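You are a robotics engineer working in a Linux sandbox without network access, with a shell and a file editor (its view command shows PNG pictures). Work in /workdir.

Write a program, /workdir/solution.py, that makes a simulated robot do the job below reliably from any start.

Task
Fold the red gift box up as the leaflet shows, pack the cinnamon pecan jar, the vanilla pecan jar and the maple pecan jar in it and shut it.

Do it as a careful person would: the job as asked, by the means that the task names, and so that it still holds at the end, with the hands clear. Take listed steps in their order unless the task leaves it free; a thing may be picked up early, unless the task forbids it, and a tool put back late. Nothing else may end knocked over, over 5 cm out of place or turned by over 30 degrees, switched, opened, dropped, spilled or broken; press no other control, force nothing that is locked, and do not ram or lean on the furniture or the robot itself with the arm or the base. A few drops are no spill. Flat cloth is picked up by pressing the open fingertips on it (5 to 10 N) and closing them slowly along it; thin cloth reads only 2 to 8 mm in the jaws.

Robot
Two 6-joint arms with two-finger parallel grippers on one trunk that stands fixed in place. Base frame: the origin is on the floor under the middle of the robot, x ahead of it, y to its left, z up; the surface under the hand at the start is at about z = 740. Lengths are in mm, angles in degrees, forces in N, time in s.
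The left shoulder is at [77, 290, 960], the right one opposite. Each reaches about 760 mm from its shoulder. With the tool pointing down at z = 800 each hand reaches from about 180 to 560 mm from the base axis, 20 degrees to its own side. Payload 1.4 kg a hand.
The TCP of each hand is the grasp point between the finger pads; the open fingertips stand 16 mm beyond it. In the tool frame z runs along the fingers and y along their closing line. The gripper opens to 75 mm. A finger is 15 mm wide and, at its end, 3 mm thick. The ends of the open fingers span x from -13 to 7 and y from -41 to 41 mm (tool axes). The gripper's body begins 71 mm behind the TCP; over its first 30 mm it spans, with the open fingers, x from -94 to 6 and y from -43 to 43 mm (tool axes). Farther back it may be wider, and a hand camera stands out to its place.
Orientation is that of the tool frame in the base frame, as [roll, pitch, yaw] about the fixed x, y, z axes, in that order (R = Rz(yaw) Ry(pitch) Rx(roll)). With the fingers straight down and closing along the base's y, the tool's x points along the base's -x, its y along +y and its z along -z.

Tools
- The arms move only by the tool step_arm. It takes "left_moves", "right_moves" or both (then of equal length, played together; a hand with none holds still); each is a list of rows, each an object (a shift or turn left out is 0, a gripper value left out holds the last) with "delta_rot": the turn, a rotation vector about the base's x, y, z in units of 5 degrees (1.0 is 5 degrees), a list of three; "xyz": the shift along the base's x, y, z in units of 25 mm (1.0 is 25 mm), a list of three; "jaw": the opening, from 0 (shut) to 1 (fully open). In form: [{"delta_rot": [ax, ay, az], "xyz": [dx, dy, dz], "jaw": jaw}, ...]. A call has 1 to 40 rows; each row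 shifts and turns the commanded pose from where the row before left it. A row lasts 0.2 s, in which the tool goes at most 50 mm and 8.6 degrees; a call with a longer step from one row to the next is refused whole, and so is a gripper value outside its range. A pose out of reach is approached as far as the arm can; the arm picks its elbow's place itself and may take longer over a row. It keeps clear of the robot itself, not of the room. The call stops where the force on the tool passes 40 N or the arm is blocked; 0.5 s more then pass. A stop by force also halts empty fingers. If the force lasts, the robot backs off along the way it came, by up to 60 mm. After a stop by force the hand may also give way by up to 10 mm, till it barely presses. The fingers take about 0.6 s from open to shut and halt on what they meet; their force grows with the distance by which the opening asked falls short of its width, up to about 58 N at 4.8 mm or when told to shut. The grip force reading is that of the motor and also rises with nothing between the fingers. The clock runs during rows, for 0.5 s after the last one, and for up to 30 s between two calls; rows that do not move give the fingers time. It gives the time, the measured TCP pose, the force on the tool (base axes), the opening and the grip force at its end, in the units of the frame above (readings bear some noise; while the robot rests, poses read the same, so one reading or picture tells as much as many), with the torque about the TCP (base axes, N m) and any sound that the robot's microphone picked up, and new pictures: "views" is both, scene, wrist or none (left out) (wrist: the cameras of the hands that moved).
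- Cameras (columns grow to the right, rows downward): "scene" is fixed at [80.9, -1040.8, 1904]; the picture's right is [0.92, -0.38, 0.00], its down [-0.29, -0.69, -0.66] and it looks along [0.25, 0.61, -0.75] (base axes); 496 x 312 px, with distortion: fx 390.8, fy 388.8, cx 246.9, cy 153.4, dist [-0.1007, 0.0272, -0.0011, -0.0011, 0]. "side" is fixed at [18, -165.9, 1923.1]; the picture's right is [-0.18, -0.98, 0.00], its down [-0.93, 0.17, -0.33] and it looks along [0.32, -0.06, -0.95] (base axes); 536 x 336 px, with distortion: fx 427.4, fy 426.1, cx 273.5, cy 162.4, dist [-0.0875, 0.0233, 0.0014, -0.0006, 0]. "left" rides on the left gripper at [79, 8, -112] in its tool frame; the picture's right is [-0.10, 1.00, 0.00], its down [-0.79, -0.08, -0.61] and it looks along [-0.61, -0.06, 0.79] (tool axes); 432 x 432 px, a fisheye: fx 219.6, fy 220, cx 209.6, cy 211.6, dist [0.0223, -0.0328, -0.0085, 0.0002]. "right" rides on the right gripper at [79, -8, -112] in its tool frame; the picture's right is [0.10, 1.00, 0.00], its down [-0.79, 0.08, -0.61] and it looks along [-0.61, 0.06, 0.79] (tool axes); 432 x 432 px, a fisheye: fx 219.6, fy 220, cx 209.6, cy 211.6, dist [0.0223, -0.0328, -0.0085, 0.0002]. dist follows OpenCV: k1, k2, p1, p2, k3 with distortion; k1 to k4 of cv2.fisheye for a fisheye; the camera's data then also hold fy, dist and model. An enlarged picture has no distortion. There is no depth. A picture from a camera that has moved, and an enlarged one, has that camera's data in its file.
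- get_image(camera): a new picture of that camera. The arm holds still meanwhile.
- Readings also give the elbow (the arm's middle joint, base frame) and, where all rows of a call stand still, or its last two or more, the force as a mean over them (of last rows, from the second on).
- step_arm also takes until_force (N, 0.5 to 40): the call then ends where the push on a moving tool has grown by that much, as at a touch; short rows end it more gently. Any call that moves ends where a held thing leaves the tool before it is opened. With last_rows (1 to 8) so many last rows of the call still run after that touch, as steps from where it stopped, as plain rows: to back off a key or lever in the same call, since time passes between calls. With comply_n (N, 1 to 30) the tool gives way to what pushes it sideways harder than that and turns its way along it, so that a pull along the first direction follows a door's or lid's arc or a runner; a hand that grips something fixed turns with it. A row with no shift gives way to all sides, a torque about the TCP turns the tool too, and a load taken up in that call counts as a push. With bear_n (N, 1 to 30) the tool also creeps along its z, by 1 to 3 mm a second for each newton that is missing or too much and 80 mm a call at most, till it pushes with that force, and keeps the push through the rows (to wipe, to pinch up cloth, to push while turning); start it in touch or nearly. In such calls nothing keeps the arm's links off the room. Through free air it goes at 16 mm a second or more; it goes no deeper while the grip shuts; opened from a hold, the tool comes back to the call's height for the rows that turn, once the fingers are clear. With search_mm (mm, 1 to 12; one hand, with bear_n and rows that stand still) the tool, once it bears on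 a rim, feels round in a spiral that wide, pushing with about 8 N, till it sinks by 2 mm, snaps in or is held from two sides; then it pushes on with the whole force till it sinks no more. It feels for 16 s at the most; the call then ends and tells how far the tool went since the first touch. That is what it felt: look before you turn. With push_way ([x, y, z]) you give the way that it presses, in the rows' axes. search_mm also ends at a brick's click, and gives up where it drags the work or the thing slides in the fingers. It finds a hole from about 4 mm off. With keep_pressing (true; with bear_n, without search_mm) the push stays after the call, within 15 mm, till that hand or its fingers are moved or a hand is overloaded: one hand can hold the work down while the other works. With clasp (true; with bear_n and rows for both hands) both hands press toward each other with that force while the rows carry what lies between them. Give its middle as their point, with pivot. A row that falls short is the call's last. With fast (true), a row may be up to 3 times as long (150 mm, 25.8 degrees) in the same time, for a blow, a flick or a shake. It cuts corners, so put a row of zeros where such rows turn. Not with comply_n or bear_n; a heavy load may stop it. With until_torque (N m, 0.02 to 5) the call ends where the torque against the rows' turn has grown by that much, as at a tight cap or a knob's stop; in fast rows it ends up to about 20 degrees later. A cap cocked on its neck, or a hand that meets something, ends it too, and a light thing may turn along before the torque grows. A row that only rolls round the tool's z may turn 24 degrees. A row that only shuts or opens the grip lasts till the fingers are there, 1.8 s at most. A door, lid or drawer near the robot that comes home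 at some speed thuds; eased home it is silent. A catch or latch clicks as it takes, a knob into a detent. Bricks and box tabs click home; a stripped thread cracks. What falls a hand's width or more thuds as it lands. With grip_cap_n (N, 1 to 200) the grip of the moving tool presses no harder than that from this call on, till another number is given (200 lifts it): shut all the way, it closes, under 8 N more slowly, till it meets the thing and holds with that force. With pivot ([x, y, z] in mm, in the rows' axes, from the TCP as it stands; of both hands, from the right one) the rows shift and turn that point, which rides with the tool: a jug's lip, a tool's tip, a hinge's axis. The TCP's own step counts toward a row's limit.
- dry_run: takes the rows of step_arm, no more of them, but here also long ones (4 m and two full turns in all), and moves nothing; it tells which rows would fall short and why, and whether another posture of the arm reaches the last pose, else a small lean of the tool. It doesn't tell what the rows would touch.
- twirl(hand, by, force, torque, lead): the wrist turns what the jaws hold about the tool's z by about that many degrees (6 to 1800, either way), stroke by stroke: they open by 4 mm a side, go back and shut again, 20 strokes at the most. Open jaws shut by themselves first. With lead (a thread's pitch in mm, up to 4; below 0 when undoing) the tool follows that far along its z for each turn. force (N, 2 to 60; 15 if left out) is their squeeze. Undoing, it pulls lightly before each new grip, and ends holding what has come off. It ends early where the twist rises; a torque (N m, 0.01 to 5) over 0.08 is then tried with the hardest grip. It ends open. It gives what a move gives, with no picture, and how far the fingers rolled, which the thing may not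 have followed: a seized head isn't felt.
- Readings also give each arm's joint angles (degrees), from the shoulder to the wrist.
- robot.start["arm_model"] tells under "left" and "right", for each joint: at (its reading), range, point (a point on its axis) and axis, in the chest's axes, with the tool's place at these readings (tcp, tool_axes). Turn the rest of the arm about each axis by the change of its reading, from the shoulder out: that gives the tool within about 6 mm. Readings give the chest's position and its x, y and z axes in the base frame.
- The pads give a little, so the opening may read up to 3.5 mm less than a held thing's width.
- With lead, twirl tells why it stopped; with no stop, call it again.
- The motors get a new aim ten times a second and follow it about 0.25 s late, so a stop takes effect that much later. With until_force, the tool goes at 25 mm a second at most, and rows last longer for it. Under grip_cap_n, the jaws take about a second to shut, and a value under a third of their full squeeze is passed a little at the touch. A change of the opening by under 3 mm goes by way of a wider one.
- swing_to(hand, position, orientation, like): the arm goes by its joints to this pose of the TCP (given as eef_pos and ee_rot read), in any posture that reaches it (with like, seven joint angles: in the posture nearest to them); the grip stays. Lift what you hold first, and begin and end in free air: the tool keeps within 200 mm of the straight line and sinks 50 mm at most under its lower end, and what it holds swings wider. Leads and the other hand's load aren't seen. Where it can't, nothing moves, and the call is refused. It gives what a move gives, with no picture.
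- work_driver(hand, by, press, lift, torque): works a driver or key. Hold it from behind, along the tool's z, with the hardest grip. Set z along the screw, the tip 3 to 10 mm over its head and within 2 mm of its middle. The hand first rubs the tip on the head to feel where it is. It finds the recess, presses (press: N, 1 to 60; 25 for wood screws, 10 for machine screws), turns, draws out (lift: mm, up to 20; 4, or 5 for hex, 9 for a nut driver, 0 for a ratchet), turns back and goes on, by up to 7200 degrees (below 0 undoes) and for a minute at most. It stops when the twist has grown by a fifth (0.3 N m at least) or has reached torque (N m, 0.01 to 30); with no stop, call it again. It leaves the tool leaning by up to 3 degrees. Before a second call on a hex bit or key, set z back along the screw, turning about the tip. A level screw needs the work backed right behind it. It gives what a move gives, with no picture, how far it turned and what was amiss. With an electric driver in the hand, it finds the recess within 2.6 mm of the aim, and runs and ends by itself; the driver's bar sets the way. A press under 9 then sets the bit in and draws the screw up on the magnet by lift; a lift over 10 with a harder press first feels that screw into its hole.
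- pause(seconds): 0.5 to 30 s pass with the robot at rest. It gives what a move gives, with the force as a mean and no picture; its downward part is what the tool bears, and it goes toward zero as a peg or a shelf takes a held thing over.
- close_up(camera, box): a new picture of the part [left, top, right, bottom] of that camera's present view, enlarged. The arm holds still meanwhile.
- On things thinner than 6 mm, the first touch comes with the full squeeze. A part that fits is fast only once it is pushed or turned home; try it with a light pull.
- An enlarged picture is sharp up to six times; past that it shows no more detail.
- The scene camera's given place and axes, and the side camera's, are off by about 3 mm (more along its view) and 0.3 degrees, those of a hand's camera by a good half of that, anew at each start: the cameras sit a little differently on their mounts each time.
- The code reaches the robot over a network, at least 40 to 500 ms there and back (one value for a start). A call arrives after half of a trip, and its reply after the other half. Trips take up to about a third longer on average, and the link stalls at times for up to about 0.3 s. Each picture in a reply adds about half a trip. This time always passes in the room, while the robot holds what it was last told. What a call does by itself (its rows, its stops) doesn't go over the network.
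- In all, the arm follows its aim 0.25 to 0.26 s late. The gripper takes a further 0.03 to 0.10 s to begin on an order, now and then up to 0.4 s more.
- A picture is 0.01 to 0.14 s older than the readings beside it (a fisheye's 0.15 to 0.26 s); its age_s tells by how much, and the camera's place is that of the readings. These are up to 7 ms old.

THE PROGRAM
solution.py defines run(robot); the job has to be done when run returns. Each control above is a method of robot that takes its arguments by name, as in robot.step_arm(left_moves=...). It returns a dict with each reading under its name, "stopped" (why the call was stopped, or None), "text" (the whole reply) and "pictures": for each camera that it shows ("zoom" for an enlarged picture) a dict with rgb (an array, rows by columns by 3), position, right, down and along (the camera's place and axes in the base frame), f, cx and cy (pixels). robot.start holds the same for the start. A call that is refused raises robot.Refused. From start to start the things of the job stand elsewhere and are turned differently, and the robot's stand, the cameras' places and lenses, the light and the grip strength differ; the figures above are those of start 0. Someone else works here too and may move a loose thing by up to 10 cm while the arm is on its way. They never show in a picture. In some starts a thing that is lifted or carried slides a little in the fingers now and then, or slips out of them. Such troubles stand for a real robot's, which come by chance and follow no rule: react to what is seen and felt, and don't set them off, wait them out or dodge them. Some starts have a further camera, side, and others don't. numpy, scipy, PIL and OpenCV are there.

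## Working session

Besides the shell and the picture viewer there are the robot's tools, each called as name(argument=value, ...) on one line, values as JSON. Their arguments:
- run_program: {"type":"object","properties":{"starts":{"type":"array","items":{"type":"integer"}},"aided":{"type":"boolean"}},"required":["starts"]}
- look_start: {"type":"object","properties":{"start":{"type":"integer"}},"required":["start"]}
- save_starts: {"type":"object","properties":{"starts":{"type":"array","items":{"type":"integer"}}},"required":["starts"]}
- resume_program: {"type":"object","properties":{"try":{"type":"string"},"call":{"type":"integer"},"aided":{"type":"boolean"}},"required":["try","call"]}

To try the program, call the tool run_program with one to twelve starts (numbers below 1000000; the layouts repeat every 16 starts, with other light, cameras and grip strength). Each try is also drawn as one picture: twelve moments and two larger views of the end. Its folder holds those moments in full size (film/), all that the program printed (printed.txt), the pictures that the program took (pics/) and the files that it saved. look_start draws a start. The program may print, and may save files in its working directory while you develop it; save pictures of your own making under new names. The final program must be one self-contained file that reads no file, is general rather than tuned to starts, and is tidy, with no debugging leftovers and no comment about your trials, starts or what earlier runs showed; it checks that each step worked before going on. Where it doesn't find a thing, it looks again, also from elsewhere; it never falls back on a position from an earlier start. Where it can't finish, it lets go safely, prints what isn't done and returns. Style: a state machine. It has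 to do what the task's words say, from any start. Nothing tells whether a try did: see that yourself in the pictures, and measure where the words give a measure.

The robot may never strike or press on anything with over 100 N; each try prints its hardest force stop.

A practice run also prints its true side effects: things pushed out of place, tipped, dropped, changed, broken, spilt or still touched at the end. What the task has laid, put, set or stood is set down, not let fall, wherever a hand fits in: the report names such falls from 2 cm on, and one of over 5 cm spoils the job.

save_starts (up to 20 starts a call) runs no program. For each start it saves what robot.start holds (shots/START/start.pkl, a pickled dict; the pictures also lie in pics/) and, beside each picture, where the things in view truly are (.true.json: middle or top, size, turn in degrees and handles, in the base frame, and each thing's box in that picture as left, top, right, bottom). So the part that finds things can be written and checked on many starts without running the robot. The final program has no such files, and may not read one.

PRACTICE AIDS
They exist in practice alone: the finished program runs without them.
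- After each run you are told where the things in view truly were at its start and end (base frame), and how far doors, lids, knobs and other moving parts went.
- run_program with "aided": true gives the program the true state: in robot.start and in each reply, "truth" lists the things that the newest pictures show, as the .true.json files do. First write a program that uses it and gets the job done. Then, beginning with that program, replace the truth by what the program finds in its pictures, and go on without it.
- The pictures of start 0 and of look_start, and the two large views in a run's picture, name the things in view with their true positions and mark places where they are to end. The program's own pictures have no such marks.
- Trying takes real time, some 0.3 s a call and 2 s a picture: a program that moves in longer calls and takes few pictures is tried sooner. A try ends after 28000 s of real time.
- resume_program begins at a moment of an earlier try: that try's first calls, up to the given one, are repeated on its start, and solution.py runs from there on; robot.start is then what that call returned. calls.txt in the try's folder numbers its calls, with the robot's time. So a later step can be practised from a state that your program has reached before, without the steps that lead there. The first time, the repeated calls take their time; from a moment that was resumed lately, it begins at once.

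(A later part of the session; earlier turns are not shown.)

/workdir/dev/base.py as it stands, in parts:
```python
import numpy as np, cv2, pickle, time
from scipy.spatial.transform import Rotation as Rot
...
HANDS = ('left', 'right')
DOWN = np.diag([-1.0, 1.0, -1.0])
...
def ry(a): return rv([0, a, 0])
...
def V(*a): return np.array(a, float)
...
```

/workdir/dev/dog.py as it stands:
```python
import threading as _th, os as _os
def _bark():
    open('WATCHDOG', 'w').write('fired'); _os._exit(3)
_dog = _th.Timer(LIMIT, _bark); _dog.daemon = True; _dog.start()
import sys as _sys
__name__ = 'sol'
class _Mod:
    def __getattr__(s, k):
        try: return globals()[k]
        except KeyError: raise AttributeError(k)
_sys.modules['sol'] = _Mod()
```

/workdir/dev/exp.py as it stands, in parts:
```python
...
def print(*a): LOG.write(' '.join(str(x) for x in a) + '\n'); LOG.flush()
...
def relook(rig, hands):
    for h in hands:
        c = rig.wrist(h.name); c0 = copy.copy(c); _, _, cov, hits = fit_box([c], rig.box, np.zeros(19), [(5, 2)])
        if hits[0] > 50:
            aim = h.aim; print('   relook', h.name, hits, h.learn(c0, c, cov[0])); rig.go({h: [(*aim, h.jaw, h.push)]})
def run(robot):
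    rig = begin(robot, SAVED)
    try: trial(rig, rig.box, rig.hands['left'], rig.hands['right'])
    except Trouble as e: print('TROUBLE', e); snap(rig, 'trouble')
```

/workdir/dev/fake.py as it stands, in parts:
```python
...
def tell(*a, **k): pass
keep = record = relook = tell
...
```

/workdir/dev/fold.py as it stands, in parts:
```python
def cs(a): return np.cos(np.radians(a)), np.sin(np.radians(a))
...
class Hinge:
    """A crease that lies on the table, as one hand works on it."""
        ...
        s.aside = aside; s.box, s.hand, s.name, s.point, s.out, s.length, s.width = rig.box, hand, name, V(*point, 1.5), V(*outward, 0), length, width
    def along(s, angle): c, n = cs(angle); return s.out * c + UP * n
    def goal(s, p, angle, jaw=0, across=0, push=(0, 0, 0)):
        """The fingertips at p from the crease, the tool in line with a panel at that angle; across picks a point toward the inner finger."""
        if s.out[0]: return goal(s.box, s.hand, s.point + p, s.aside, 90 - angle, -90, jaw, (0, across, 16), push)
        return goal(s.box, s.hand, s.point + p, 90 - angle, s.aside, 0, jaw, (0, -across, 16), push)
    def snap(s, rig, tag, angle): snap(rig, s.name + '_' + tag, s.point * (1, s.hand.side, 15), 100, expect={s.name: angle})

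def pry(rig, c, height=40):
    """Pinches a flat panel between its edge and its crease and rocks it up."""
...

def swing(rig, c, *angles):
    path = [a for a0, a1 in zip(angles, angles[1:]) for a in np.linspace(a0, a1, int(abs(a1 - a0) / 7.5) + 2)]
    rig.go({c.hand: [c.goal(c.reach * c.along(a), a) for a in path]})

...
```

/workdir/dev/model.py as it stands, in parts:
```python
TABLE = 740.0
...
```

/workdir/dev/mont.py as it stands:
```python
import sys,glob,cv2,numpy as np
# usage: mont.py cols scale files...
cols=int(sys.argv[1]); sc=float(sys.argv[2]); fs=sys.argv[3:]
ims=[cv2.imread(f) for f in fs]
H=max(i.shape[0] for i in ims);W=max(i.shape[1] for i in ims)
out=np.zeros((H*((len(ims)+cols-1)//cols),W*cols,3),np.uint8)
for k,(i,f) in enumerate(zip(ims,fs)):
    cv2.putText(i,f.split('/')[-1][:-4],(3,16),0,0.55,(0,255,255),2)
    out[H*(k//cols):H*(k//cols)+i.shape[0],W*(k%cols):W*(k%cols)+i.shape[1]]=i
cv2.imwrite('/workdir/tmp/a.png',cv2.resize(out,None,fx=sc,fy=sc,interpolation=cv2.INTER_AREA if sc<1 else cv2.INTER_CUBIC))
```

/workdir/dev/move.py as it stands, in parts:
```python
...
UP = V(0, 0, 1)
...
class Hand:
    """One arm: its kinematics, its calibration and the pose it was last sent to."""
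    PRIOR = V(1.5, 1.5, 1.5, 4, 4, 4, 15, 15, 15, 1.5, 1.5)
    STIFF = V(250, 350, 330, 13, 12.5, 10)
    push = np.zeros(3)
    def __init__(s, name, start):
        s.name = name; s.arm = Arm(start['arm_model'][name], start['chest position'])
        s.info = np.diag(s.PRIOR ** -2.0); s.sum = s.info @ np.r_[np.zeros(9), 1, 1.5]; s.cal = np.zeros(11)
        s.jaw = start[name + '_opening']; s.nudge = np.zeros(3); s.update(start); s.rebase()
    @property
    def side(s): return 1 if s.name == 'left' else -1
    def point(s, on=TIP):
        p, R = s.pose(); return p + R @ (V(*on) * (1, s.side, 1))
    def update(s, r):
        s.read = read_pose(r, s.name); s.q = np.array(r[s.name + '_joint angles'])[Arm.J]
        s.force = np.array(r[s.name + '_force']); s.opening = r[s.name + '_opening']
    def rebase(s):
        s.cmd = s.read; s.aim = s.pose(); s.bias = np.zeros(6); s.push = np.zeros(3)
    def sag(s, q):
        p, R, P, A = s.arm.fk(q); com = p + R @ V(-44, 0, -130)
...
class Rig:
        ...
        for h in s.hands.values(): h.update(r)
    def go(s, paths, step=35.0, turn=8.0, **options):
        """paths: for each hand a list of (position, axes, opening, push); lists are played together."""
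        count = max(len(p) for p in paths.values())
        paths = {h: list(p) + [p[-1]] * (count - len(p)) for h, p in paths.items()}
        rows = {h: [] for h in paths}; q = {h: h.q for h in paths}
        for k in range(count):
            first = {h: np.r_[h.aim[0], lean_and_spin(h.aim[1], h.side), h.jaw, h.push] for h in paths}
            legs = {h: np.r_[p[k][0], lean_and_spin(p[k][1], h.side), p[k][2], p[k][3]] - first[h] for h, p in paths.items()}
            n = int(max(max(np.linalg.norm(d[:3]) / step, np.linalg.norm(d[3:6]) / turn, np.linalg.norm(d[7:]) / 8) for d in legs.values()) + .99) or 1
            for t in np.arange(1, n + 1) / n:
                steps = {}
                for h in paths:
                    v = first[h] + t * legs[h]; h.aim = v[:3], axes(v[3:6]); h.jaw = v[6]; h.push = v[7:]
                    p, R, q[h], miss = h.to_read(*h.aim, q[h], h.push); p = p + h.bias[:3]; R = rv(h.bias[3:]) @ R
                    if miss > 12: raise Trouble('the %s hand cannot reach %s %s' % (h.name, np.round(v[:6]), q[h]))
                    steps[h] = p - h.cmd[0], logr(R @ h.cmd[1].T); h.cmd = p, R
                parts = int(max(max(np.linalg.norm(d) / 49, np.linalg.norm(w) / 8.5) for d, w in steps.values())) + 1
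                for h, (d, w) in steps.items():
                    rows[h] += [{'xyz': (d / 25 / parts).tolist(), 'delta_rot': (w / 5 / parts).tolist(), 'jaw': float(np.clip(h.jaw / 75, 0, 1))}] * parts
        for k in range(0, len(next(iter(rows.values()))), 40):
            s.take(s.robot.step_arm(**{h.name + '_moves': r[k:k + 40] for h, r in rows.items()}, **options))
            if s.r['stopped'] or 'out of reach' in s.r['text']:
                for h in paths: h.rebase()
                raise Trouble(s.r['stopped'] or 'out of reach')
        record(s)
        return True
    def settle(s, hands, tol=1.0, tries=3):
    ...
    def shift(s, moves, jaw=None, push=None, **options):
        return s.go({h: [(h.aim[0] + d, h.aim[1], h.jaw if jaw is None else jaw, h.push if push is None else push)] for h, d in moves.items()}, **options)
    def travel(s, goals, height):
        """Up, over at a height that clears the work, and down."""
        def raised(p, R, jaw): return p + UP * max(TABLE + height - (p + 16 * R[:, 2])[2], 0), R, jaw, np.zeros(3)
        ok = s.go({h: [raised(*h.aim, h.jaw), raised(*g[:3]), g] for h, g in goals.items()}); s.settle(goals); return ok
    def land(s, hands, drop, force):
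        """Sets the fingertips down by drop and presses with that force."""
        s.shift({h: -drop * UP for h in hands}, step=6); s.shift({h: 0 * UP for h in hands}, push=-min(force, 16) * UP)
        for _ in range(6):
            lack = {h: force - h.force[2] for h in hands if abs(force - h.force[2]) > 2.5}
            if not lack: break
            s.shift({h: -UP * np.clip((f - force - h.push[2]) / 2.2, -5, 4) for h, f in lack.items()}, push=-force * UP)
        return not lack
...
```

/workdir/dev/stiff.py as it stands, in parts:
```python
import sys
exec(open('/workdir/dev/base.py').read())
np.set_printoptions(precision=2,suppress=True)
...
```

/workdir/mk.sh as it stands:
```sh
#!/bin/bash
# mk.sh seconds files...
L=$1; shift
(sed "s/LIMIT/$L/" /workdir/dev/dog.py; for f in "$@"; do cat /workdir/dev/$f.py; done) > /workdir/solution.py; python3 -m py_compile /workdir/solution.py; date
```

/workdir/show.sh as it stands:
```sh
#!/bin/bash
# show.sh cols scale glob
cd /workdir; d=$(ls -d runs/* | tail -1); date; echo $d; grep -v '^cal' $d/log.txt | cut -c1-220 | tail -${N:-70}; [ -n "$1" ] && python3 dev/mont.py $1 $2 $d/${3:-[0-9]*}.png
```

```bash
cd /workdir; ./show.sh 3 0.7
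```

```text
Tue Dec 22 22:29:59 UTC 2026
runs/033_start9
   topL | l -49,62,42 e 3,-4,1 F 5,-6,6 o2 | r -27,-109,43 e 1,2,-1 F 1,2,4 o2
# 134 topL t 213.9 box 362 1 742 -1 0 bearR=63 fearL=160 fearR=72 front=81
   topR | l -28,106,44 e 3,-1,0 F -1,-1,4 o2 | r -50,-63,42 e 2,4,1 F 5,1,6 o2
# 137 topR t 223.2 box 361 1 742 -1 0 bearR=63 fearL=75 fearR=159 front=81
   ears | l -29,102,89 e 0,1,-5 F 0,-1,-2 o40 | r -27,-104,91 e -1,0,-4 F 0,0,-2 o40
# 141 ears t 230.4 box 360 2 742 0 0 bearR=63 fearL=75 fearR=84 front=82
KEEP ears 141
   relook left [137] [ 1.3  1.7  0.7  0.1 -0.2  0.1]
   pinched | l 81,127,0 e -1,1,-2 F -1,3,20 o52 | r -2,-231,109 e -2,-1,-1 F -1,0,0 o0
   rocked | l 80,120,14 e -2,-3,-2 F -2,4,20 o49
   pinched | l 81,129,2 e -1,3,0 F 3,2,15 o48
   rocked | l 80,121,16 e -2,-1,-1 F -4,4,14 o48
   pinched | l 81,129,2 e -1,3,-1 F -2,3,12 o48
   rocked | l 81,120,14 e -1,-2,-2 F 4,-2,11 o40
   bearL_pried | l 82,125,37 e 0,-1,-2 F 4,-2,-1 o63
# 160 bearL_pried t 263.2 box 360 1 742 -1 0 bearL=8 fearL=75 fearR=84
   relook left [175] [ 3.  -0.2  2.1 -0.3 -0.4 -0.5]
   ready | l 82,144,17 e 0,0,0 F -3,0,1 o30
   shut | l 82,141,18 e 0,-3,3 F -2,1,3 o3
   bearL_clamped | l 81,131,44 e -1,0,-1 F 2,0,-2 o1
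# 166 bearL_clamped t 271.8 box 356 1 743 -2 1 bearL=46 fearL=75 fearR=84
   bearL_free | l 82,130,58 e 0,-1,-3 F 1,1,-2 o29
# 169 bearL_free t 278.8 box 354 1 742 -2 0 bearL=53 fearL=75 fearR=84
KEEP swung 169
   bearL_over | l 79,65,10 e -3,4,1 F -5,7,21 o0 | r 80,-65,11 e -2,-4,2 F -3,-4,10 o0
# 174 bearL_over t 287.9 box 355 -2 742 -2 0 bearL=172 bearR=172 fearL=75 fearR=84
   bearR_over | l 78,68,10 e -3,4,1 F -5,7,21 o0 | r 79,-62,11 e -2,-4,2 F -3,-4,10 o0
# 175 bearR_over t 287.9 box 355 -2 742 -2 0 bearL=172 bearR=172 fearL=75 fearR=84
   bearL_rest | l 81,113,70 e -1,0,-4 F 1,0,-2 o0 | r 83,-112,73 e 1,1,-1 F 0,1,-2 o0
# 178 bearL_rest t 292.6 box 355 -2 741 -2 0 bearL=96 bearR=95 fearL=75 fearR=84
   bearR_rest
# 179 bearR_rest t 292.6 box 355 -2 741 -2 0 bearL=96 bearR=95 fearL=75 fearR=84
KEEP bears 179
```

View /workdir/tmp/a.png

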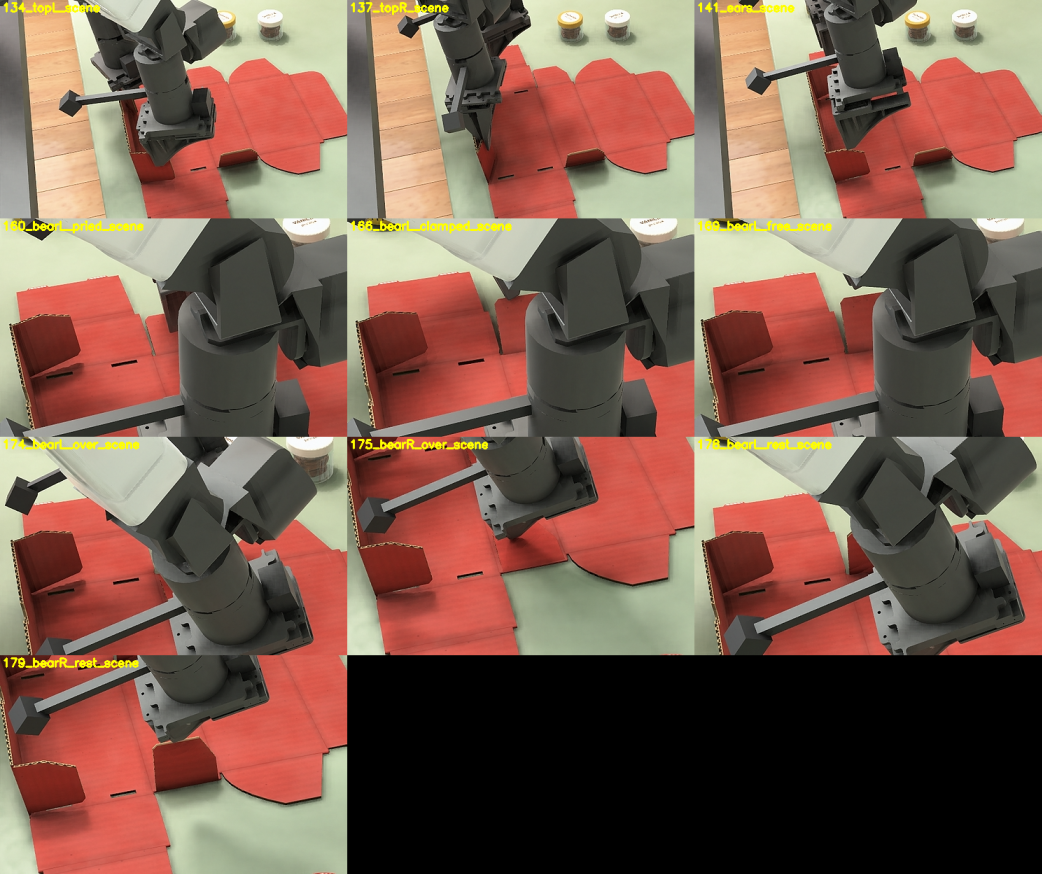

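```bash
cd /workdir
python3 - <<'E'
s=open('dev/fold.py').read()
i=s.index('def pry'); j=s.index('def swing')
new='''def pry(rig, hinges, height=40):
    """Pinches flat panels between edge and crease and rocks them up."""
    hands = [c.hand for c in hinges]; wide = min(hinges[0].length + 11, 75); length = hinges[0].length
    rig.travel({c.hand: c.goal(c.out * length / 2 + 10 * UP, 87.5, wide) for c in hinges}, height); relook(rig, hands); rig.settle(hands)
    above = {h: h.aim[0][2] for h in hands}; rig.land(hands, 10, 20); z = {h: h.aim[0][2] - above[h] + 11.5 for h in hands}
    def go(steps, **options):
        rig.go({c.hand: [c.goal((z[c.hand] + up) * UP - c.out * (gap - length) / 2, angle, gap if gap == wide else gap - 12, gap / 2, -press * UP) for angle, gap, press, up in steps] for c in hinges}, **options)
    for low, top, press in ((87.5, 118, 20), (89, 120, 14), (89, 120, 12)):
        go([(low, wide, press * .7, 0)] * 2 + [(low, length, press, 0)] * 5, grip_cap_n=12)
        go([(a, length, press, 0) for a in (89, 91, 93, 96, top)], turn=4); tell(rig, 'rocked', rig.box)
        go([(top, wide, 8, 0)] * 2)
    go([(100, wide, 0, 30)], grip_cap_n=200)
    for c in hinges: c.snap(rig, 'pried', 18)

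def clamp(rig, hinges, height=40):
    """Takes slightly raised panels by their edges and brings them up to 55 degrees."""
    hands = [c.hand for c in hinges]; ready, shut, lift = {}, {}, {}
    for c in hinges:
        h = c.hand; start = c.angle; edge = c.length * c.along(start) - 1.5 * UP
        depth = min((edge[2] - 6) / c.along(55)[2], 18); tip = edge - depth * c.along(55); c.reach = c.length - depth
        ready[h] = c.goal(tip + c.out * (5 + depth * cs(55)[0]), 55, 30, -15)
        shut[h] = [c.goal(tip, 55, 30, -15)] + [c.goal(tip, 55, 20, -10)] * 2 + [c.goal(tip, 55, 0, -10)]
        lift[h] = [c.goal(c.length * c.along(a) - depth * c.along(55), 55, 0, -w) for a, w in zip(np.linspace(start, 55, 6), np.linspace(6, 0, 6))]
    rig.travel(ready, height); relook(rig, hands); rig.settle(hands)
    rig.go(shut, step=6); tell(rig, 'shut', rig.box); rig.go(lift)

'''
s=s[:i]+new+s[j:]
s=s.replace("    def along(s, angle)","    @property\n    def angle(s): return s.box.ang[s.name] + (s.box.ang['top' + s.name[-1]] if s.name.startswith('inner') else 0)\n    def along(s, angle)")
s+='''
def flap_point(outer, curl, reach, proud=0):
    """The point of a side flap's inner wall at that reach, proud of its outer face."""
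    ray = lambda a: V(0, *cs(a))
    return V(0, 103.2, 1.5) + 65 * ray(outer) + 6.9 * ray(outer + curl / 2) + reach * ray(outer + curl) + proud * ray(outer + curl - 90)

def raise_sides(rig):
    box = rig.box; hinges = [Hinge(rig, h, 'inner' + h.name[0].upper(), (0, 174), (0, 1), 64.2, 107) for h in rig.hands.values()]
    for _ in range(3):
        low = [c for c in hinges if c.angle < 12]
        if low: pry(rig, low, 90)
    keep(rig, 'sidepried'); clamp(rig, hinges)
    def g(c, outer, curl, jaw=0, off=0): return goal(box, c.hand, flap_point(outer, curl, c.reach + off), 90 - outer - curl, jaw=jaw)
    rig.go({c.hand: [g(c, a, max(55 - a, 14)) for a in range(0, 90, 8)] for c in hinges}); snap(rig, 'sides', expect=dict(outerL=88, outerR=88, topL=7, topR=7, innerL=7, innerR=7))
    rig.go({c.hand: [g(c, a, 14) for a in range(80, 45, -8)] + [g(c, 48, 14, 30)] * 3 + [g(c, 48, 14, 30, 35)] for c in hinges}); snap(rig, 'sidesfree', expect=dict(outerL=45, outerR=45))

def raise_back(rig, first, second):
    box = rig.box
    def g(h, wall, lean, jaw=0, off=0):
        return goal(box, h, V(56.5, 100, 0) + ry(-wall) @ V(40, 0, 28) + off * ry(-lean) @ UP, back=lean, jaw=jaw)
    rig.travel({first: g(first, 0, 0, 30), second: g(second, 55, 18, 30, 50)}, 125)
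    rig.go({first: [g(first, 0, 0)] + [g(first, a, a) for a in np.linspace(0, 57, 8)]}); snap(rig, 'back55', expect=dict(back=55))
    rig.go({second: [g(second, 55, 18, 30)]}); rig.go({second: [g(second, 55, 18)]})
    rig.go({first: [g(first, 57, 57, 30)] * 3 + [g(first, 57, 45, 30, 70)]})
    rig.go({second: [g(second, a, a - 37) for a in np.linspace(55, 89, 6)]}); snap(rig, 'back90', expect=dict(back=89))

def roll(rig, h):
    box = rig.box; k = h.name[0].upper(); outer0, curl0 = box.ang['outer' + k], box.ang['top' + k] + box.ang['inner' + k]
    def g(outer, curl, gap=0, jaw=None, down=0):
        lean = min(30, (180 - curl) / 2); p = flap_point(outer, curl, 45, 1.5 + gap + 3 * (outer + curl < 150)) - down * UP
        w = np.clip((104.2 - p[1]) / cs(lean)[0], 8, 75) if curl > 85 else 60
        return goal(box, h, p, lean, 30, jaw=w if jaw is None else jaw, on=(0, -w / 2, 16))
    def see(outer, curl): snap(rig, 'roll%s%d' % (k, curl), (0, 90 * h.side, 40), 90, expect={'outer' + k: outer, 'top' + k: curl / 2, 'inner' + k: curl / 2})
    rig.travel({h: g(outer0, curl0, 14)}, 135)
    rig.go({h: [g(a, c) for a, c in zip(np.linspace(outer0, 90, 7), np.interp(range(7), (0, 3, 6), (curl0, curl0 + 15, 70)))] + [g(90, 90)]}); see(90, 90)
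    rig.go({h: [g(90, c) for c in range(95, 141, 7)]}); see(90, 137)
    rig.go({h: [g(90, c) for c in range(145, 181, 7)]}); see(90, 179)
    rig.go({h: [g(90, 180, jaw=0)] * 2}); see(90, 180)
'''
open('dev/fold.py','w').write(s)
E
cat > dev/e9.py <<'E'
SAVED = '033_start9/bears'
def trial(rig, box, L, R):
    box.ang.update(front=82, fearL=76, fearR=84, bearR=96, bearL=96)
    raise_sides(rig); keep(rig, 'sides')
    raise_back(rig, R, L); keep(rig, 'back')
    roll(rig, R); keep(rig, 'rollR')
E
./mk.sh 900 base model see move exp fold e9;  python3 dev/fake.py 355 -2 -2
```

```text
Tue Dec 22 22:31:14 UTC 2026
innerL_pried   t=26  | 
innerR_pried   t=26  | 
sides          t=35 hands=-22(arms) | l:finger-innerL 0 z0..16, r:finger-innerR 0 z0..16
sidesfree      t=38  | 
back55         t=45  | r:finger-bearR 0 z-7..16
back90         t=51  | l:finger-bearL 0 z-7..16
rollR90        t=56  | l:finger-bearL 0 z-7..16, r:finger-outerR 0 z7..16, r:finger-innerR 0 z10..16, r:finger-fearR 0 z4..10
rollR137       t=58  | l:finger-bearL 0 z-7..16, r:finger-outerR 0 z4..16, r:finger-innerR 0 z7..16, r:finger-fearR 0 z1..16
rollR179       t=60  | l:finger-bearL 0 z-7..16, r:finger-outerR 0 z-41..16, r:finger-topR 0 z-41..-14, r:finger-innerR 0 z-41..16, r:finger-fearR 0 z-38..16, r:finger-bearR 0 z-5..16
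rollR180       t=61  | l:finger-bearL 0 z-7..16, r:finger-outerR 0 z-4..16, r:finger-topR 0 z-41..-14, r:finger-innerR 0 z-38..16, r:finger-fearR 0 z-11..16, r:finger-bearR 0 z-5..16
```

```bash
cd /workdir; sed -i 's/max(55 - a, 14)/max(55 - a, 4)/; s/g(c, a, 14) for a in range(80/g(c, a, 8) for a in range(80/; s/48, 14/48, 8/g' dev/fold.py; ./mk.sh 900 base model see move exp fold e9;  python3 dev/fake.py 355 -2 -2 | grep sides
```

```text
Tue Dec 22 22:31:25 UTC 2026
sides          t=35  | l:finger-innerL 4 z1..7, r:finger-innerR 4 z1..7
sidesfree      t=38  | 
```

resume_program(try="033_start9", call=179, aided=true)

```text
start 9: the program ran to its end; ended at 375 s after 54 calls; force stops 1, the hardest at 51 N; side effects: gift box right inner is still touched; picture: runs/034_start9/film.png
truly, at the start (base frame, mm): red gift box middle [388.0, 30.0, 741.0], turned -82.0 degrees; cinnamon pecan jar middle [518.0, 240.0, 761.0], turned -59.0 degrees; red gift box inside top [392.0, 31.0, 743.0], turned -82.0 degrees; vanilla pecan jar middle [604.0, 217.0, 761.0], turned 11.0 degrees; maple pecan jar middle [361.0, -273.0, 761.0], turned -90.0 degrees; red gift box right front ear middle [319.0, -106.0, 741.0], turned to -0.0 degrees (shut 90.0, open 0.0); red gift box right outer wall middle [407.0, -104.0, 741.0], turned to -0.0 degrees (shut 90.0, open 0.0); red gift box front wall middle [300.0, 18.0, 741.0], turned to 0.0 degrees (shut 90.0, open 0.0); red gift box right wall top middle [412.0, -140.0, 741.0], turned to 0.0 degrees (shut 90.0, open 0.0); red gift box right inner wall middle [417.0, -175.0, 741.0], turned to 0.0 degrees (shut 90.0, open 0.0); red gift box right back ear middle [492.0, -81.0, 741.0], turned to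 0.0 degrees (shut 90.0, open 0.0); large flame ring middle [355.0, 380.0, 749.0], turned -81.0 degrees; red gift box back wall middle [476.0, 43.0, 741.0], turned to -0.0 degrees (shut 90.0, open 0.0); red gift box left front ear middle [284.0, 142.0, 741.0], turned to -0.0 degrees (shut 90.0, open 0.0); red gift box left outer wall middle [369.0, 165.0, 741.0], turned to -0.0 degrees (shut 90.0, open 0.0); red gift box right lid wing middle [579.0, -60.0, 741.0], turned to 0.0 degrees (shut 90.0, open 0.0)
truly, at the end (base frame, mm): red gift box middle [353.0, 0.0, 742.0], turned -93.0 degrees; cinnamon pecan jar middle [518.0, 240.0, 761.0], turned -59.0 degrees; red gift box inside top [357.0, 0.0, 743.0], turned -93.0 degrees; vanilla pecan jar middle [604.0, 217.0, 761.0], turned 11.0 degrees; maple pecan jar middle [360.0, -304.0, 761.0], turned -86.0 degrees; red gift box left inner wall middle [362.0, 205.0, 751.0], turned to 17.9 degrees (shut 90.0, open 0.0); red gift box right inner wall middle [344.0, -207.0, 746.0], turned to 9.6 degrees (shut 90.0, open 0.0); red gift box right wall top middle [345.0, -172.0, 742.0], turned to -1.8 degrees (shut 90.0, open 0.0); red gift box left wall top middle [361.0, 172.0, 742.0], turned to -0.1 degrees (shut 90.0, open 0.0); red gift box right outer wall middle [347.0, -136.0, 742.0], turned to 0.1 degrees (shut 90.0, open 0.0); red gift box left outer wall middle [359.0, 136.0, 742.0], turned to 0.0 degrees (shut 90.0, open 0.0); red gift box right front ear middle [312.0, -101.0, 776.0], turned to 84.6 degrees (shut 90.0, open 0.0); red gift box left front ear middle [321.0, 107.0, 776.0], turned to 75.9 degrees (shut 90.0, open 0.0); large flame ring middle [355.0, 380.0, 749.0], turned -81.0 degrees; red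 gift box right back ear middle [436.0, -102.0, 767.0], turned to 95.5 degrees (shut 90.0, open 0.0); red gift box left back ear middle [445.0, 93.0, 766.0], turned to 96.0 degrees (shut 90.0, open 0.0)
truly, parts that move: red gift box right front ear turns from 90 (shut) to 0 (open) degrees: -0 at the start, -0 to 159.8 on the way, 84.6 at the end; red gift box right outer wall turns from 90 (shut) to 0 (open) degrees: -0 at the start, -0.2 to 0.9 on the way, 0.1 at the end; red gift box front wall turns from 90 (shut) to 0 (open) degrees: 0 at the start, 0 to 82.4 on the way, 82.4 at the end; red gift box right wall top turns from 90 (shut) to 0 (open) degrees: 0 at the start, -2 to 0.8 on the way, -1.8 at the end; red gift box right inner wall turns from 90 (shut) to 0 (open) degrees: 0 at the start, 0 to 37.4 on the way, 9.6 at the end; red gift box right back ear turns from 90 (shut) to 0 (open) degrees: 0 at the start, 0 to 172 on the way, 95.5 at the end; red gift box back wall turns from 90 (shut) to 0 (open) degrees: -0 at the start, -0.2 to 0.8 on the way, 0.1 at the end; red gift box left front ear turns from 90 (shut) to 0 (open) degrees: -0 at the start, -0 to 160.4 on the way, 75.9 at the end
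```

```bash
cd /workdir; ./show.sh 3 0.7
```

```text
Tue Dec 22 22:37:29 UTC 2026
runs/034_start9
   relook left [167] [-0.1  0.1  0.1 -0.2  0.1  0.2]
   relook right [186] [ 1.   2.5  1.5  0.3 -0.3  0.1]
   rocked | l -1,200,16 e -1,-2,-1 F -2,4,24 o56 | r 1,-199,17 e 1,3,-1 F -1,-3,20 o57
   rocked | l -1,199,17 e -1,-2,-1 F -1,1,19 o57 | r 1,-199,18 e 1,3,-1 F -1,-2,17 o58
   rocked | l -1,199,17 e -1,-3,-1 F 0,1,18 o59 | r 1,-199,19 e 1,3,-1 F 0,-2,15 o57
   innerL_pried | l -2,208,37 e -2,2,-1 F 2,-2,-1 o74 | r -1,-207,40 e -1,-1,1 F 3,1,-1 o75
# 203 innerL_pried t 331.0 box 355 -2 742 -2 0 bearL=96 bearR=95 fearL=75 fearR=84 innerL=12 innerR=13
   innerR_pried
# 204 innerR_pried t 331.0 box 355 -2 742 -2 0 bearL=96 bearR=95 fearL=75 fearR=84 innerL=12 innerR=13
   relook left [182] [ 0.6  0.3  0.2 -0.2  0.1  0.3]
   rocked | l 1,199,16 e 1,-3,-1 F -2,3,23 o63
   rocked | l 1,201,18 e 1,-1,-1 F -3,4,15 o58
   rocked | l 2,202,18 e 2,0,0 F -3,4,12 o58
   innerL_pried | l 0,207,39 e 0,1,0 F 3,-2,-2 o75
# 224 innerL_pried t 364.6 box 353 1 742 -3 0 bearL=96 bearR=95 fearL=75 fearR=84 innerL=17 innerR=13
KEEP sidepried 224
   relook left [277] [ 3.1 -0.6  2.7 -0.6 -0.4 -0.1]
   relook right [275] [ 4.4  5.2  9.7  1.4 -1.3 -0.5]
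   > 232 stopped in row 1 (right hand): the force on the tool passed its limit at 51 N (the readings are from after the stop)
TROUBLE stopped in row 1 (right hand): the force on the tool passed its limit at 51 N (the readings are from after the stop); the commanded pose is now the measured one
   trouble | l 0,227,17 e 0,-1,0 F 1,0,0 o30 | r -4,-211,35 e 0,0,0 F 0,0,1 o30
# 233 trouble t 374.1 box 353 0 742 -3 0 bearL=96 bearR=95 fearL=75 fearR=84 innerL=17 innerR=10 topR=-1
```

View /workdir/tmp/a.png

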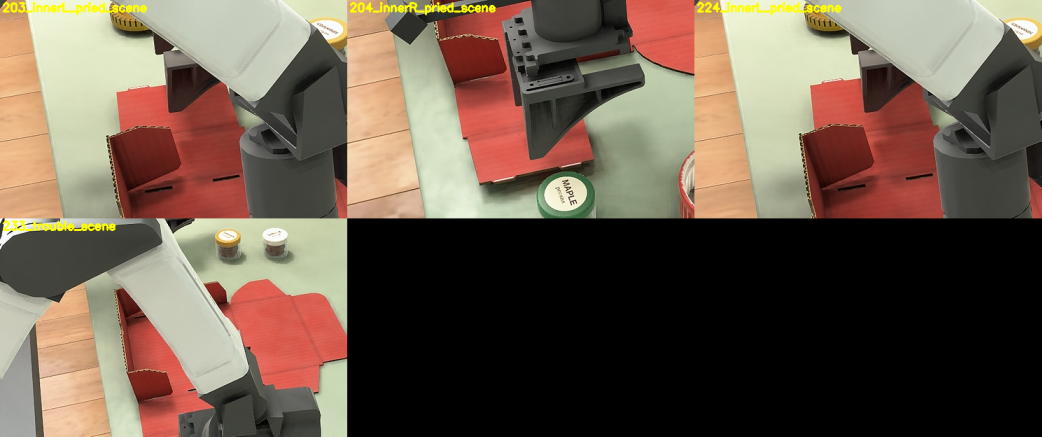

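```bash
cd /workdir; cat > dev/e9.py <<'E'
SAVED = '034_start9/sidepried'
def trial(rig, box, L, R):
    G = lambda x, y, z, jaw: (V(x, y, TABLE + z + 16), DOWN, jaw, np.zeros(3))
    rig.travel({R: G(361, -273, 14, 75)}, 70); rig.go({R: [G(361, -273, 14, 0)]}, grip_cap_n=30); tell(rig, 'jar', box)
    rig.go({R: [G(361, -273, 30, 0), G(250, -380, 30, 0), G(250, -380, 14, 0)]}); tell(rig, 'jar', box); rig.go({R: [G(250, -380, 14, 75), G(250, -380, 70, 75)]}, grip_cap_n=200)
    raise_sides(rig); keep(rig, 'sides')
    raise_back(rig, R, L); keep(rig, 'back')
    roll(rig, R); keep(rig, 'rollR')
E
./mk.sh 900 base model see move exp fold e9
```

```text
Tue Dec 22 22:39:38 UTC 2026
```

resume_program(try="034_start9", call=224, aided=true)

```text
start 9: the program ran to its end; ended at 428 s after 39 calls; force stops 0; side effects: gift box left back ear is still touched; gift box right side is still touched; gift box right inner is still touched; picture: runs/035_start9/film.png
truly, at the start (base frame, mm): red gift box middle [388.0, 30.0, 741.0], turned -82.0 degrees; cinnamon pecan jar middle [518.0, 240.0, 761.0], turned -59.0 degrees; red gift box inside top [392.0, 31.0, 743.0], turned -82.0 degrees; vanilla pecan jar middle [604.0, 217.0, 761.0], turned 11.0 degrees; maple pecan jar middle [361.0, -273.0, 761.0], turned -90.0 degrees; red gift box right front ear middle [319.0, -106.0, 741.0], turned to -0.0 degrees (shut 90.0, open 0.0); red gift box right outer wall middle [407.0, -104.0, 741.0], turned to -0.0 degrees (shut 90.0, open 0.0); red gift box front wall middle [300.0, 18.0, 741.0], turned to 0.0 degrees (shut 90.0, open 0.0); red gift box right wall top middle [412.0, -140.0, 741.0], turned to 0.0 degrees (shut 90.0, open 0.0);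 red gift box right inner wall middle [417.0, -175.0, 741.0], turned to 0.0 degrees (shut 90.0, open 0.0); red gift box right back ear middle [492.0, -81.0, 741.0], turned to 0.0 degrees (shut 90.0, open 0.0); large flame ring middle [355.0, 380.0, 749.0], turned -81.0 degrees; red gift box back wall middle [476.0, 43.0, 741.0], turned to -0.0 degrees (shut 90.0, open 0.0); red gift box left front ear middle [284.0, 142.0, 741.0], turned to -0.0 degrees (shut 90.0, open 0.0); red gift box left outer wall middle [369.0, 165.0, 741.0], turned to -0.0 degrees (shut 90.0, open 0.0); red gift box right lid wing middle [579.0, -60.0, 741.0], turned to 0.0 degrees (shut 90.0, open 0.0)
truly, at the end (base frame, mm): red gift box middle [350.0, -10.0, 742.0], turned -94.0 degrees; cinnamon pecan jar middle [518.0, 240.0, 761.0], turned -59.0 degrees; red gift box inside top [354.0, -10.0, 744.0], turned -94.0 degrees; vanilla pecan jar middle [604.0, 217.0, 761.0], turned 11.0 degrees; maple pecan jar middle [251.0, -379.0, 761.0], turned -88.0 degrees; red gift box right inner wall middle [344.0, -105.0, 779.0], turned to 122.9 degrees (shut 90.0, open 0.0); red gift box right outer wall middle [343.0, -113.0, 774.0], turned to 90.4 degrees (shut 90.0, open 0.0); red gift box left back ear middle [387.0, 87.0, 773.0], turned to 90.7 degrees (shut 90.0, open 0.0); red gift box right wall top middle [343.0, -110.0, 809.0], turned to 53.4 degrees (shut 90.0, open 0.0); red gift box right back ear middle [374.0, -112.0, 772.0], turned to 90.1 degrees (shut 90.0, open 0.0); red gift box right front ear middle [306.0, -107.0, 777.0], turned to 90.0 degrees (shut 90.0, open 0.0); red gift box left outer wall middle [359.0, 120.0, 761.0], turned to 33.3 degrees (shut 90.0, open 0.0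); red gift box left front ear middle [320.0, 94.0, 778.0], turned to 85.3 degrees (shut 90.0, open 0.0); red gift box left wall top middle [361.0, 150.0, 781.0], turned to 0.0 degrees (shut 90.0, open 0.0); red gift box left lid wing middle [412.0, 101.0, 863.0], turned to 0.2 degrees (shut 90.0, open 0.0); red gift box left inner wall middle [362.0, 172.0, 808.0], turned to 18.8 degrees (shut 90.0, open 0.0)
truly, parts that move: red gift box right front ear turns from 90 (shut) to 0 (open) degrees: -0 at the start, -0 to 92.4 on the way, 90 at the end; red gift box right outer wall turns from 90 (shut) to 0 (open) degrees: -0 at the start, -0.2 to 90.4 on the way, 90.4 at the end; red gift box front wall turns from 90 (shut) to 0 (open) degrees: 0 at the start, 0 to 82.1 on the way, 78.5 at the end; red gift box right wall top turns from 90 (shut) to 0 (open) degrees: 0 at the start, -2 to 64.5 on the way, 53.4 at the end; red gift box right inner wall turns from 90 (shut) to 0 (open) degrees: 0 at the start, 0 to 123.6 on the way, 122.9 at the end; red gift box right back ear turns from 90 (shut) to 0 (open) degrees: 0 at the start, 0 to 95.9 on the way, 90.1 at the end; red gift box back wall turns from 90 (shut) to 0 (open) degrees: -0 at the start, -0.1 to 90.1 on the way, 90.1 at the end; red gift box left front ear turns from 90 (shut) to 0 (open) degrees: -0 at the start, -0 to 85.4 on the way, 85.3 at the end
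```

```bash
cd /workdir; ./show.sh 3 0.7
```

```text
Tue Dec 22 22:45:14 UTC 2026
runs/035_start9
   jar | r 21,-274,13 e -2,0,-1 F -1,1,0 o47
   jar | r -83,-384,14 e 0,2,0 F -1,0,0 o47
KEEP sidepried 230
   relook left [294] [ 3.9 -0.3  2.2 -0.6 -0.3 -0.1]
   relook right [279] [ 0.3  4.4  2.4  0.2 -0.5 -0.7]
   shut | l -2,204,31 e -2,-15,18 F -3,2,15 o2 | r -1,-223,18 e -1,1,5 F 1,-8,10 o7
   sides | l 1,107,123 e 1,3,0 F -1,1,0 o1 | r -3,-110,130 e -3,-7,1 F -2,-4,0 o2
# 242 sides t 392.2 box 352 -9 744 -4 1 bearL=95 bearR=95 fearL=85 fearR=88 front=78 innerL=17 innerR=9 outerL=74 outerR=86
   sidesfree | l 0,199,124 e 0,1,-1 F 0,-1,-2 o29 | r -2,-204,128 e -2,-2,-2 F 1,0,-3 o29
# 244 sidesfree t 395.9 box 352 -12 742 -4 0 bearL=95 bearR=95 fearL=85 fearR=86 innerL=18 innerR=13 outerL=35 outerR=40
KEEP sides 244
   back55 | l 43,99,97 e 2,-1,1 F -1,1,0 o29 | r 55,-100,49 e 1,0,0 F 0,-1,7 o2
# 250 back55 t 406.6 box 350 -15 741 -4 0 bearL=95 bearR=90 fearR=85 innerL=18 innerR=13 outerL=33 outerR=39
   back90 | l 31,97,43 e 2,-3,3 F 0,-1,3 o2 | r 6,-101,97 e 1,-1,-2 F -1,-1,-2 o30
# 255 back90 t 413.6 box 350 -16 743 -4 2 bearL=89 bearR=90 fearL=85 fearR=85 innerR=13 outerL=33 outerR=39
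KEEP back 255
   rollR90 | l 31,99,42 e 2,-2,2 F 0,1,2 o2 | r 3,-79,61 e 3,0,3 F 0,-1,4 o58
# 259 rollR90 t 420.8 box 351 -13 743 -4 1 bearL=89 bearR=90 fearL=85 fearR=92 innerR=43 outerL=33 outerR=90 topR=49
   rollR137 | l 29,98,41 e 1,0,1 F 0,2,2 o2 | r 5,-81,34 e 5,4,5 F 0,-1,3 o42
# 261 rollR137 t 424.0 box 350 -10 742 -4 0 bearL=90 bearR=90 fearL=85 fearR=92 innerL=18 innerR=73 outerL=33 outerR=89 topR=64
   > 262 stopped in row 6 (right hand): the held thing left the tool
TROUBLE stopped in row 6 (right hand): the held thing left the tool; the commanded pose is now the measured one
   trouble | l 31,95,42 e 1,0,1 F -1,0,0 o2 | r 8,-93,27 e 0,0,0 F -1,0,0 o22
# 263 trouble t 427.1 box 350 -10 742 -4 0 bearL=90 bearR=90 fearL=85 fearR=90 innerL=18 innerR=123 outerL=33 outerR=90 topR=52
```

View /workdir/tmp/a.png

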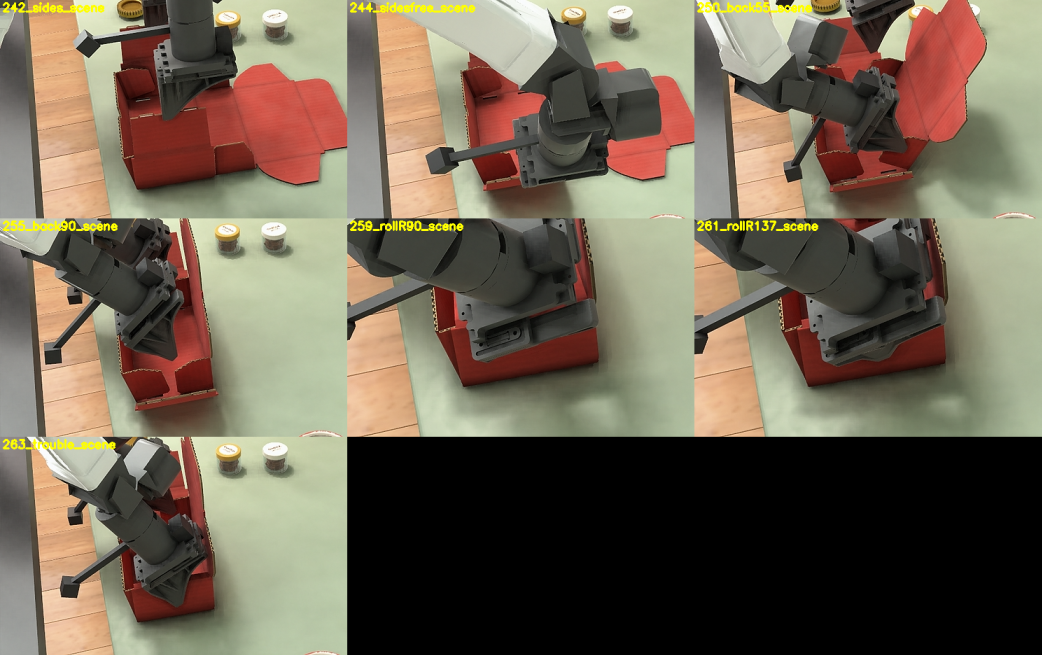

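```bash
cd /workdir
python3 - <<'E'
s=open('dev/move.py').read()
s=s.replace("rows = {h: [] for h in paths}; q","rows = {h: [] for h in paths}; legs_of = []; q")
s=s.replace("                for h, (d, w) in steps.items():\n","                legs_of += [k] * parts\n                for h, (d, w) in steps.items():\n")
s=s.replace("""                for h in paths: h.rebase()
""","""                row = min(k + int(re.search(r'row (\\d+)', s.r['text'] + ' row 1')[1]), len(legs_of)) - 1
                for h in paths: h.rebase(); h.jaw = 75 * rows[h][row]['jaw']
                if 'left the tool' in (s.r['stopped'] or '') and tries: return s.go({h: p[legs_of[row]:] for h, p in paths.items()}, step, turn, tries - 1, **options)
""").replace("turn=8.0, **options","turn=8.0, tries=3, **options")
open('dev/move.py','w').write(s)
s=open('dev/base.py').read().replace("pickle, time","pickle, time, re"); open('dev/base.py','w').write(s)
s=open('dev/exp.py').read().replace("snap(rig, 'trouble')","snap(rig, 'trouble'); keep(rig, 'trouble')"); open('dev/exp.py','w').write(s)
s=open('dev/fold.py').read()
s=s.replace("; see(90, 90)","").replace("; see(90, 137)","")
s=s.replace("""    rig.go({h: [g(90, 180, jaw=0)] * 2}); see(90, 180)
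""","""    rig.go({h: [g(90, 180, jaw=0)] * 2}, grip_cap_n=12); see(90, 180)
    rig.shift({h: -6 * UP}, push=-20 * UP, step=2); see(90, 180)
    rig.shift({h: 0 * UP}, push=0 * UP); rig.go({h: [g(90, 180, jaw=40)] * 3}, grip_cap_n=200); rig.shift({h: 70 * UP}); see(90, 180)
""").replace("(0, 90 * h.side, 40), 90, expect","(0, 90 * h.side, 40), 90, ('side',), [h.name], expect")
open('dev/fold.py','w').write(s)
E
cat > dev/e9.py <<'E'
SAVED = '035_start9/back'
def trial(rig, box, L, R):
    roll(rig, R); keep(rig, 'rollR')
E
./mk.sh 900 base model see move exp fold e9
```

```text
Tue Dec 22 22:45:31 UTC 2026
```

resume_program(try="035_start9", call=255, aided=true)

```text
start 9: the program ran to its end; ended at 432 s after 13 calls; force stops 0; side effects: gift box left back ear is still touched; gift box right side is still touched; gift box right inner is still touched; picture: runs/036_start9/film.png
truly, at the start (base frame, mm): red gift box middle [388.0, 30.0, 741.0], turned -82.0 degrees; cinnamon pecan jar middle [518.0, 240.0, 761.0], turned -59.0 degrees; red gift box inside top [392.0, 31.0, 743.0], turned -82.0 degrees; vanilla pecan jar middle [604.0, 217.0, 761.0], turned 11.0 degrees; maple pecan jar middle [361.0, -273.0, 761.0], turned -90.0 degrees; red gift box right front ear middle [319.0, -106.0, 741.0], turned to -0.0 degrees (shut 90.0, open 0.0); red gift box right outer wall middle [407.0, -104.0, 741.0], turned to -0.0 degrees (shut 90.0, open 0.0); red gift box front wall middle [300.0, 18.0, 741.0], turned to 0.0 degrees (shut 90.0, open 0.0); red gift box right wall top middle [412.0, -140.0, 741.0], turned to 0.0 degrees (shut 90.0, open 0.0); red gift box right inner wall middle [417.0, -175.0, 741.0], turned to 0.0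 degrees (shut 90.0, open 0.0); red gift box right back ear middle [492.0, -81.0, 741.0], turned to 0.0 degrees (shut 90.0, open 0.0); large flame ring middle [355.0, 380.0, 749.0], turned -81.0 degrees; red gift box back wall middle [476.0, 43.0, 741.0], turned to -0.0 degrees (shut 90.0, open 0.0); red gift box left front ear middle [284.0, 142.0, 741.0], turned to -0.0 degrees (shut 90.0, open 0.0); red gift box left outer wall middle [369.0, 165.0, 741.0], turned to -0.0 degrees (shut 90.0, open 0.0); red gift box right lid wing middle [579.0, -60.0, 741.0], turned to 0.0 degrees (shut 90.0, open 0.0)
truly, at the end (base frame, mm): red gift box middle [350.0, -11.0, 742.0], turned -94.0 degrees; cinnamon pecan jar middle [518.0, 240.0, 761.0], turned -59.0 degrees; red gift box inside top [354.0, -11.0, 744.0], turned -94.0 degrees; vanilla pecan jar middle [604.0, 217.0, 761.0], turned 11.0 degrees; maple pecan jar middle [251.0, -379.0, 761.0], turned -88.0 degrees; red gift box right outer wall middle [343.0, -114.0, 774.0], turned to 90.4 degrees (shut 90.0, open 0.0); red gift box right inner wall middle [343.0, -108.0, 778.0], turned to 118.9 degrees (shut 90.0, open 0.0); red gift box left back ear middle [387.0, 86.0, 773.0], turned to 90.3 degrees (shut 90.0, open 0.0); red gift box right back ear middle [373.0, -113.0, 772.0], turned to 90.0 degrees (shut 90.0, open 0.0); red gift box right front ear middle [306.0, -108.0, 776.0], turned to 90.0 degrees (shut 90.0, open 0.0); red gift box right wall top middle [343.0, -111.0, 808.0], turned to 60.7 degrees (shut 90.0, open 0.0); red gift box left outer wall middle [359.0, 119.0, 761.0], turned to 33.3 degrees (shut 90.0, open 0.0); red gift box left front ear middle [320.0, 93.0, 777.0], turned to 85.3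 degrees (shut 90.0, open 0.0); red gift box left wall top middle [361.0, 149.0, 781.0], turned to 0.0 degrees (shut 90.0, open 0.0); red gift box left lid wing middle [411.0, 100.0, 863.0], turned to 0.2 degrees (shut 90.0, open 0.0); red gift box left inner wall middle [362.0, 171.0, 808.0], turned to 18.8 degrees (shut 90.0, open 0.0)
truly, parts that move: red gift box right front ear turns from 90 (shut) to 0 (open) degrees: -0 at the start, -0 to 92.4 on the way, 90 at the end; red gift box right outer wall turns from 90 (shut) to 0 (open) degrees: -0 at the start, -0.2 to 90.4 on the way, 90.4 at the end; red gift box front wall turns from 90 (shut) to 0 (open) degrees: 0 at the start, 0 to 82.1 on the way, 78.5 at the end; red gift box right wall top turns from 90 (shut) to 0 (open) degrees: 0 at the start, -1.5 to 66 on the way, 60.7 at the end; red gift box right inner wall turns from 90 (shut) to 0 (open) degrees: 0 at the start, 0 to 119.2 on the way, 118.9 at the end; red gift box right back ear turns from 90 (shut) to 0 (open) degrees: 0 at the start, 0 to 95.5 on the way, 90 at the end; red gift box back wall turns from 90 (shut) to 0 (open) degrees: -0 at the start, -0.1 to 90.1 on the way, 90.1 at the end; red gift box left front ear turns from 90 (shut) to 0 (open) degrees: -0 at the start, -0 to 85.4 on the way, 85.3 at the end
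```

```bash
cd /workdir; ./show.sh 4 0.6
```

```text
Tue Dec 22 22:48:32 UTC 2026
runs/036_start9
   rollR179 | l 30,101,42 e 1,0,1 F 0,1,3 o2 | r 6,-92,26 e 6,7,5 F -3,-2,10 o9
# 263 rollR179 t 426.4 box 350 -10 742 -4 0 bearL=90 bearR=89 fearL=85 fearR=90 innerL=18 innerR=114 outerL=33 outerR=90 topR=63
   rollR180 | r 6,-98,26 e 6,1,4 F -3,-2,10 o8
# 266 rollR180 t 428.6 box 350 -10 742 -4 0 bearL=90 bearR=89 fearL=85 fearR=90 innerL=18 innerR=119 outerL=33 outerR=90 topR=60
   > 267 right hand out of reach, approached as far as the arm can: row 3 (row 3: the arm would meet the robot's body; short by 14.0 mm and 3.0 degrees)
TROUBLE out of reach
   trouble | r 2,-99,18 e 0,0,0 F 1,0,12 o8
# 268 trouble t 431.1 box 350 -11 742 -4 0 bearL=90 bearR=89 fearL=85 fearR=90 innerL=18 innerR=119 outerL=33 outerR=90 topR=60
KEEP trouble 268
```

View /workdir/tmp/a.png

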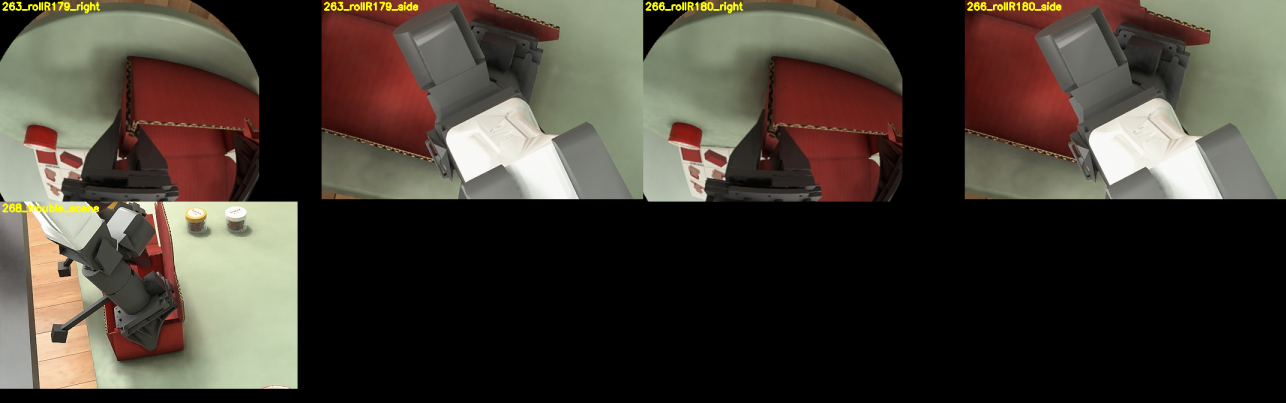

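```bash
cd /workdir; cat > dev/e9.py <<'E'
SAVED = '036_start9/trouble'
def trial(rig, box, L, R):
    for w in (11.5, 15, 40):
        rig.shift({R: 2 * UP}, jaw=w, grip_cap_n=200); print([k for k in rig.r if not k.startswith(HANDS)], [l for l in rig.r['text'].split('\n') if 'click' in l or 'sound' in l or 'hear' in l]); snap(rig, 'w%d' % w, (0, -90, 40), 90, ('side',))
    rig.shift({R: 90 * UP + V(-50, -30, 0)}); snap(rig, 'free', (0, -90, 40), 90, ('side', 'scene'), ['right'])
    keep(rig, 'rollR')
E
./mk.sh 900 base model see move exp fold e9
```

```text
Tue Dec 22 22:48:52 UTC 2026
```

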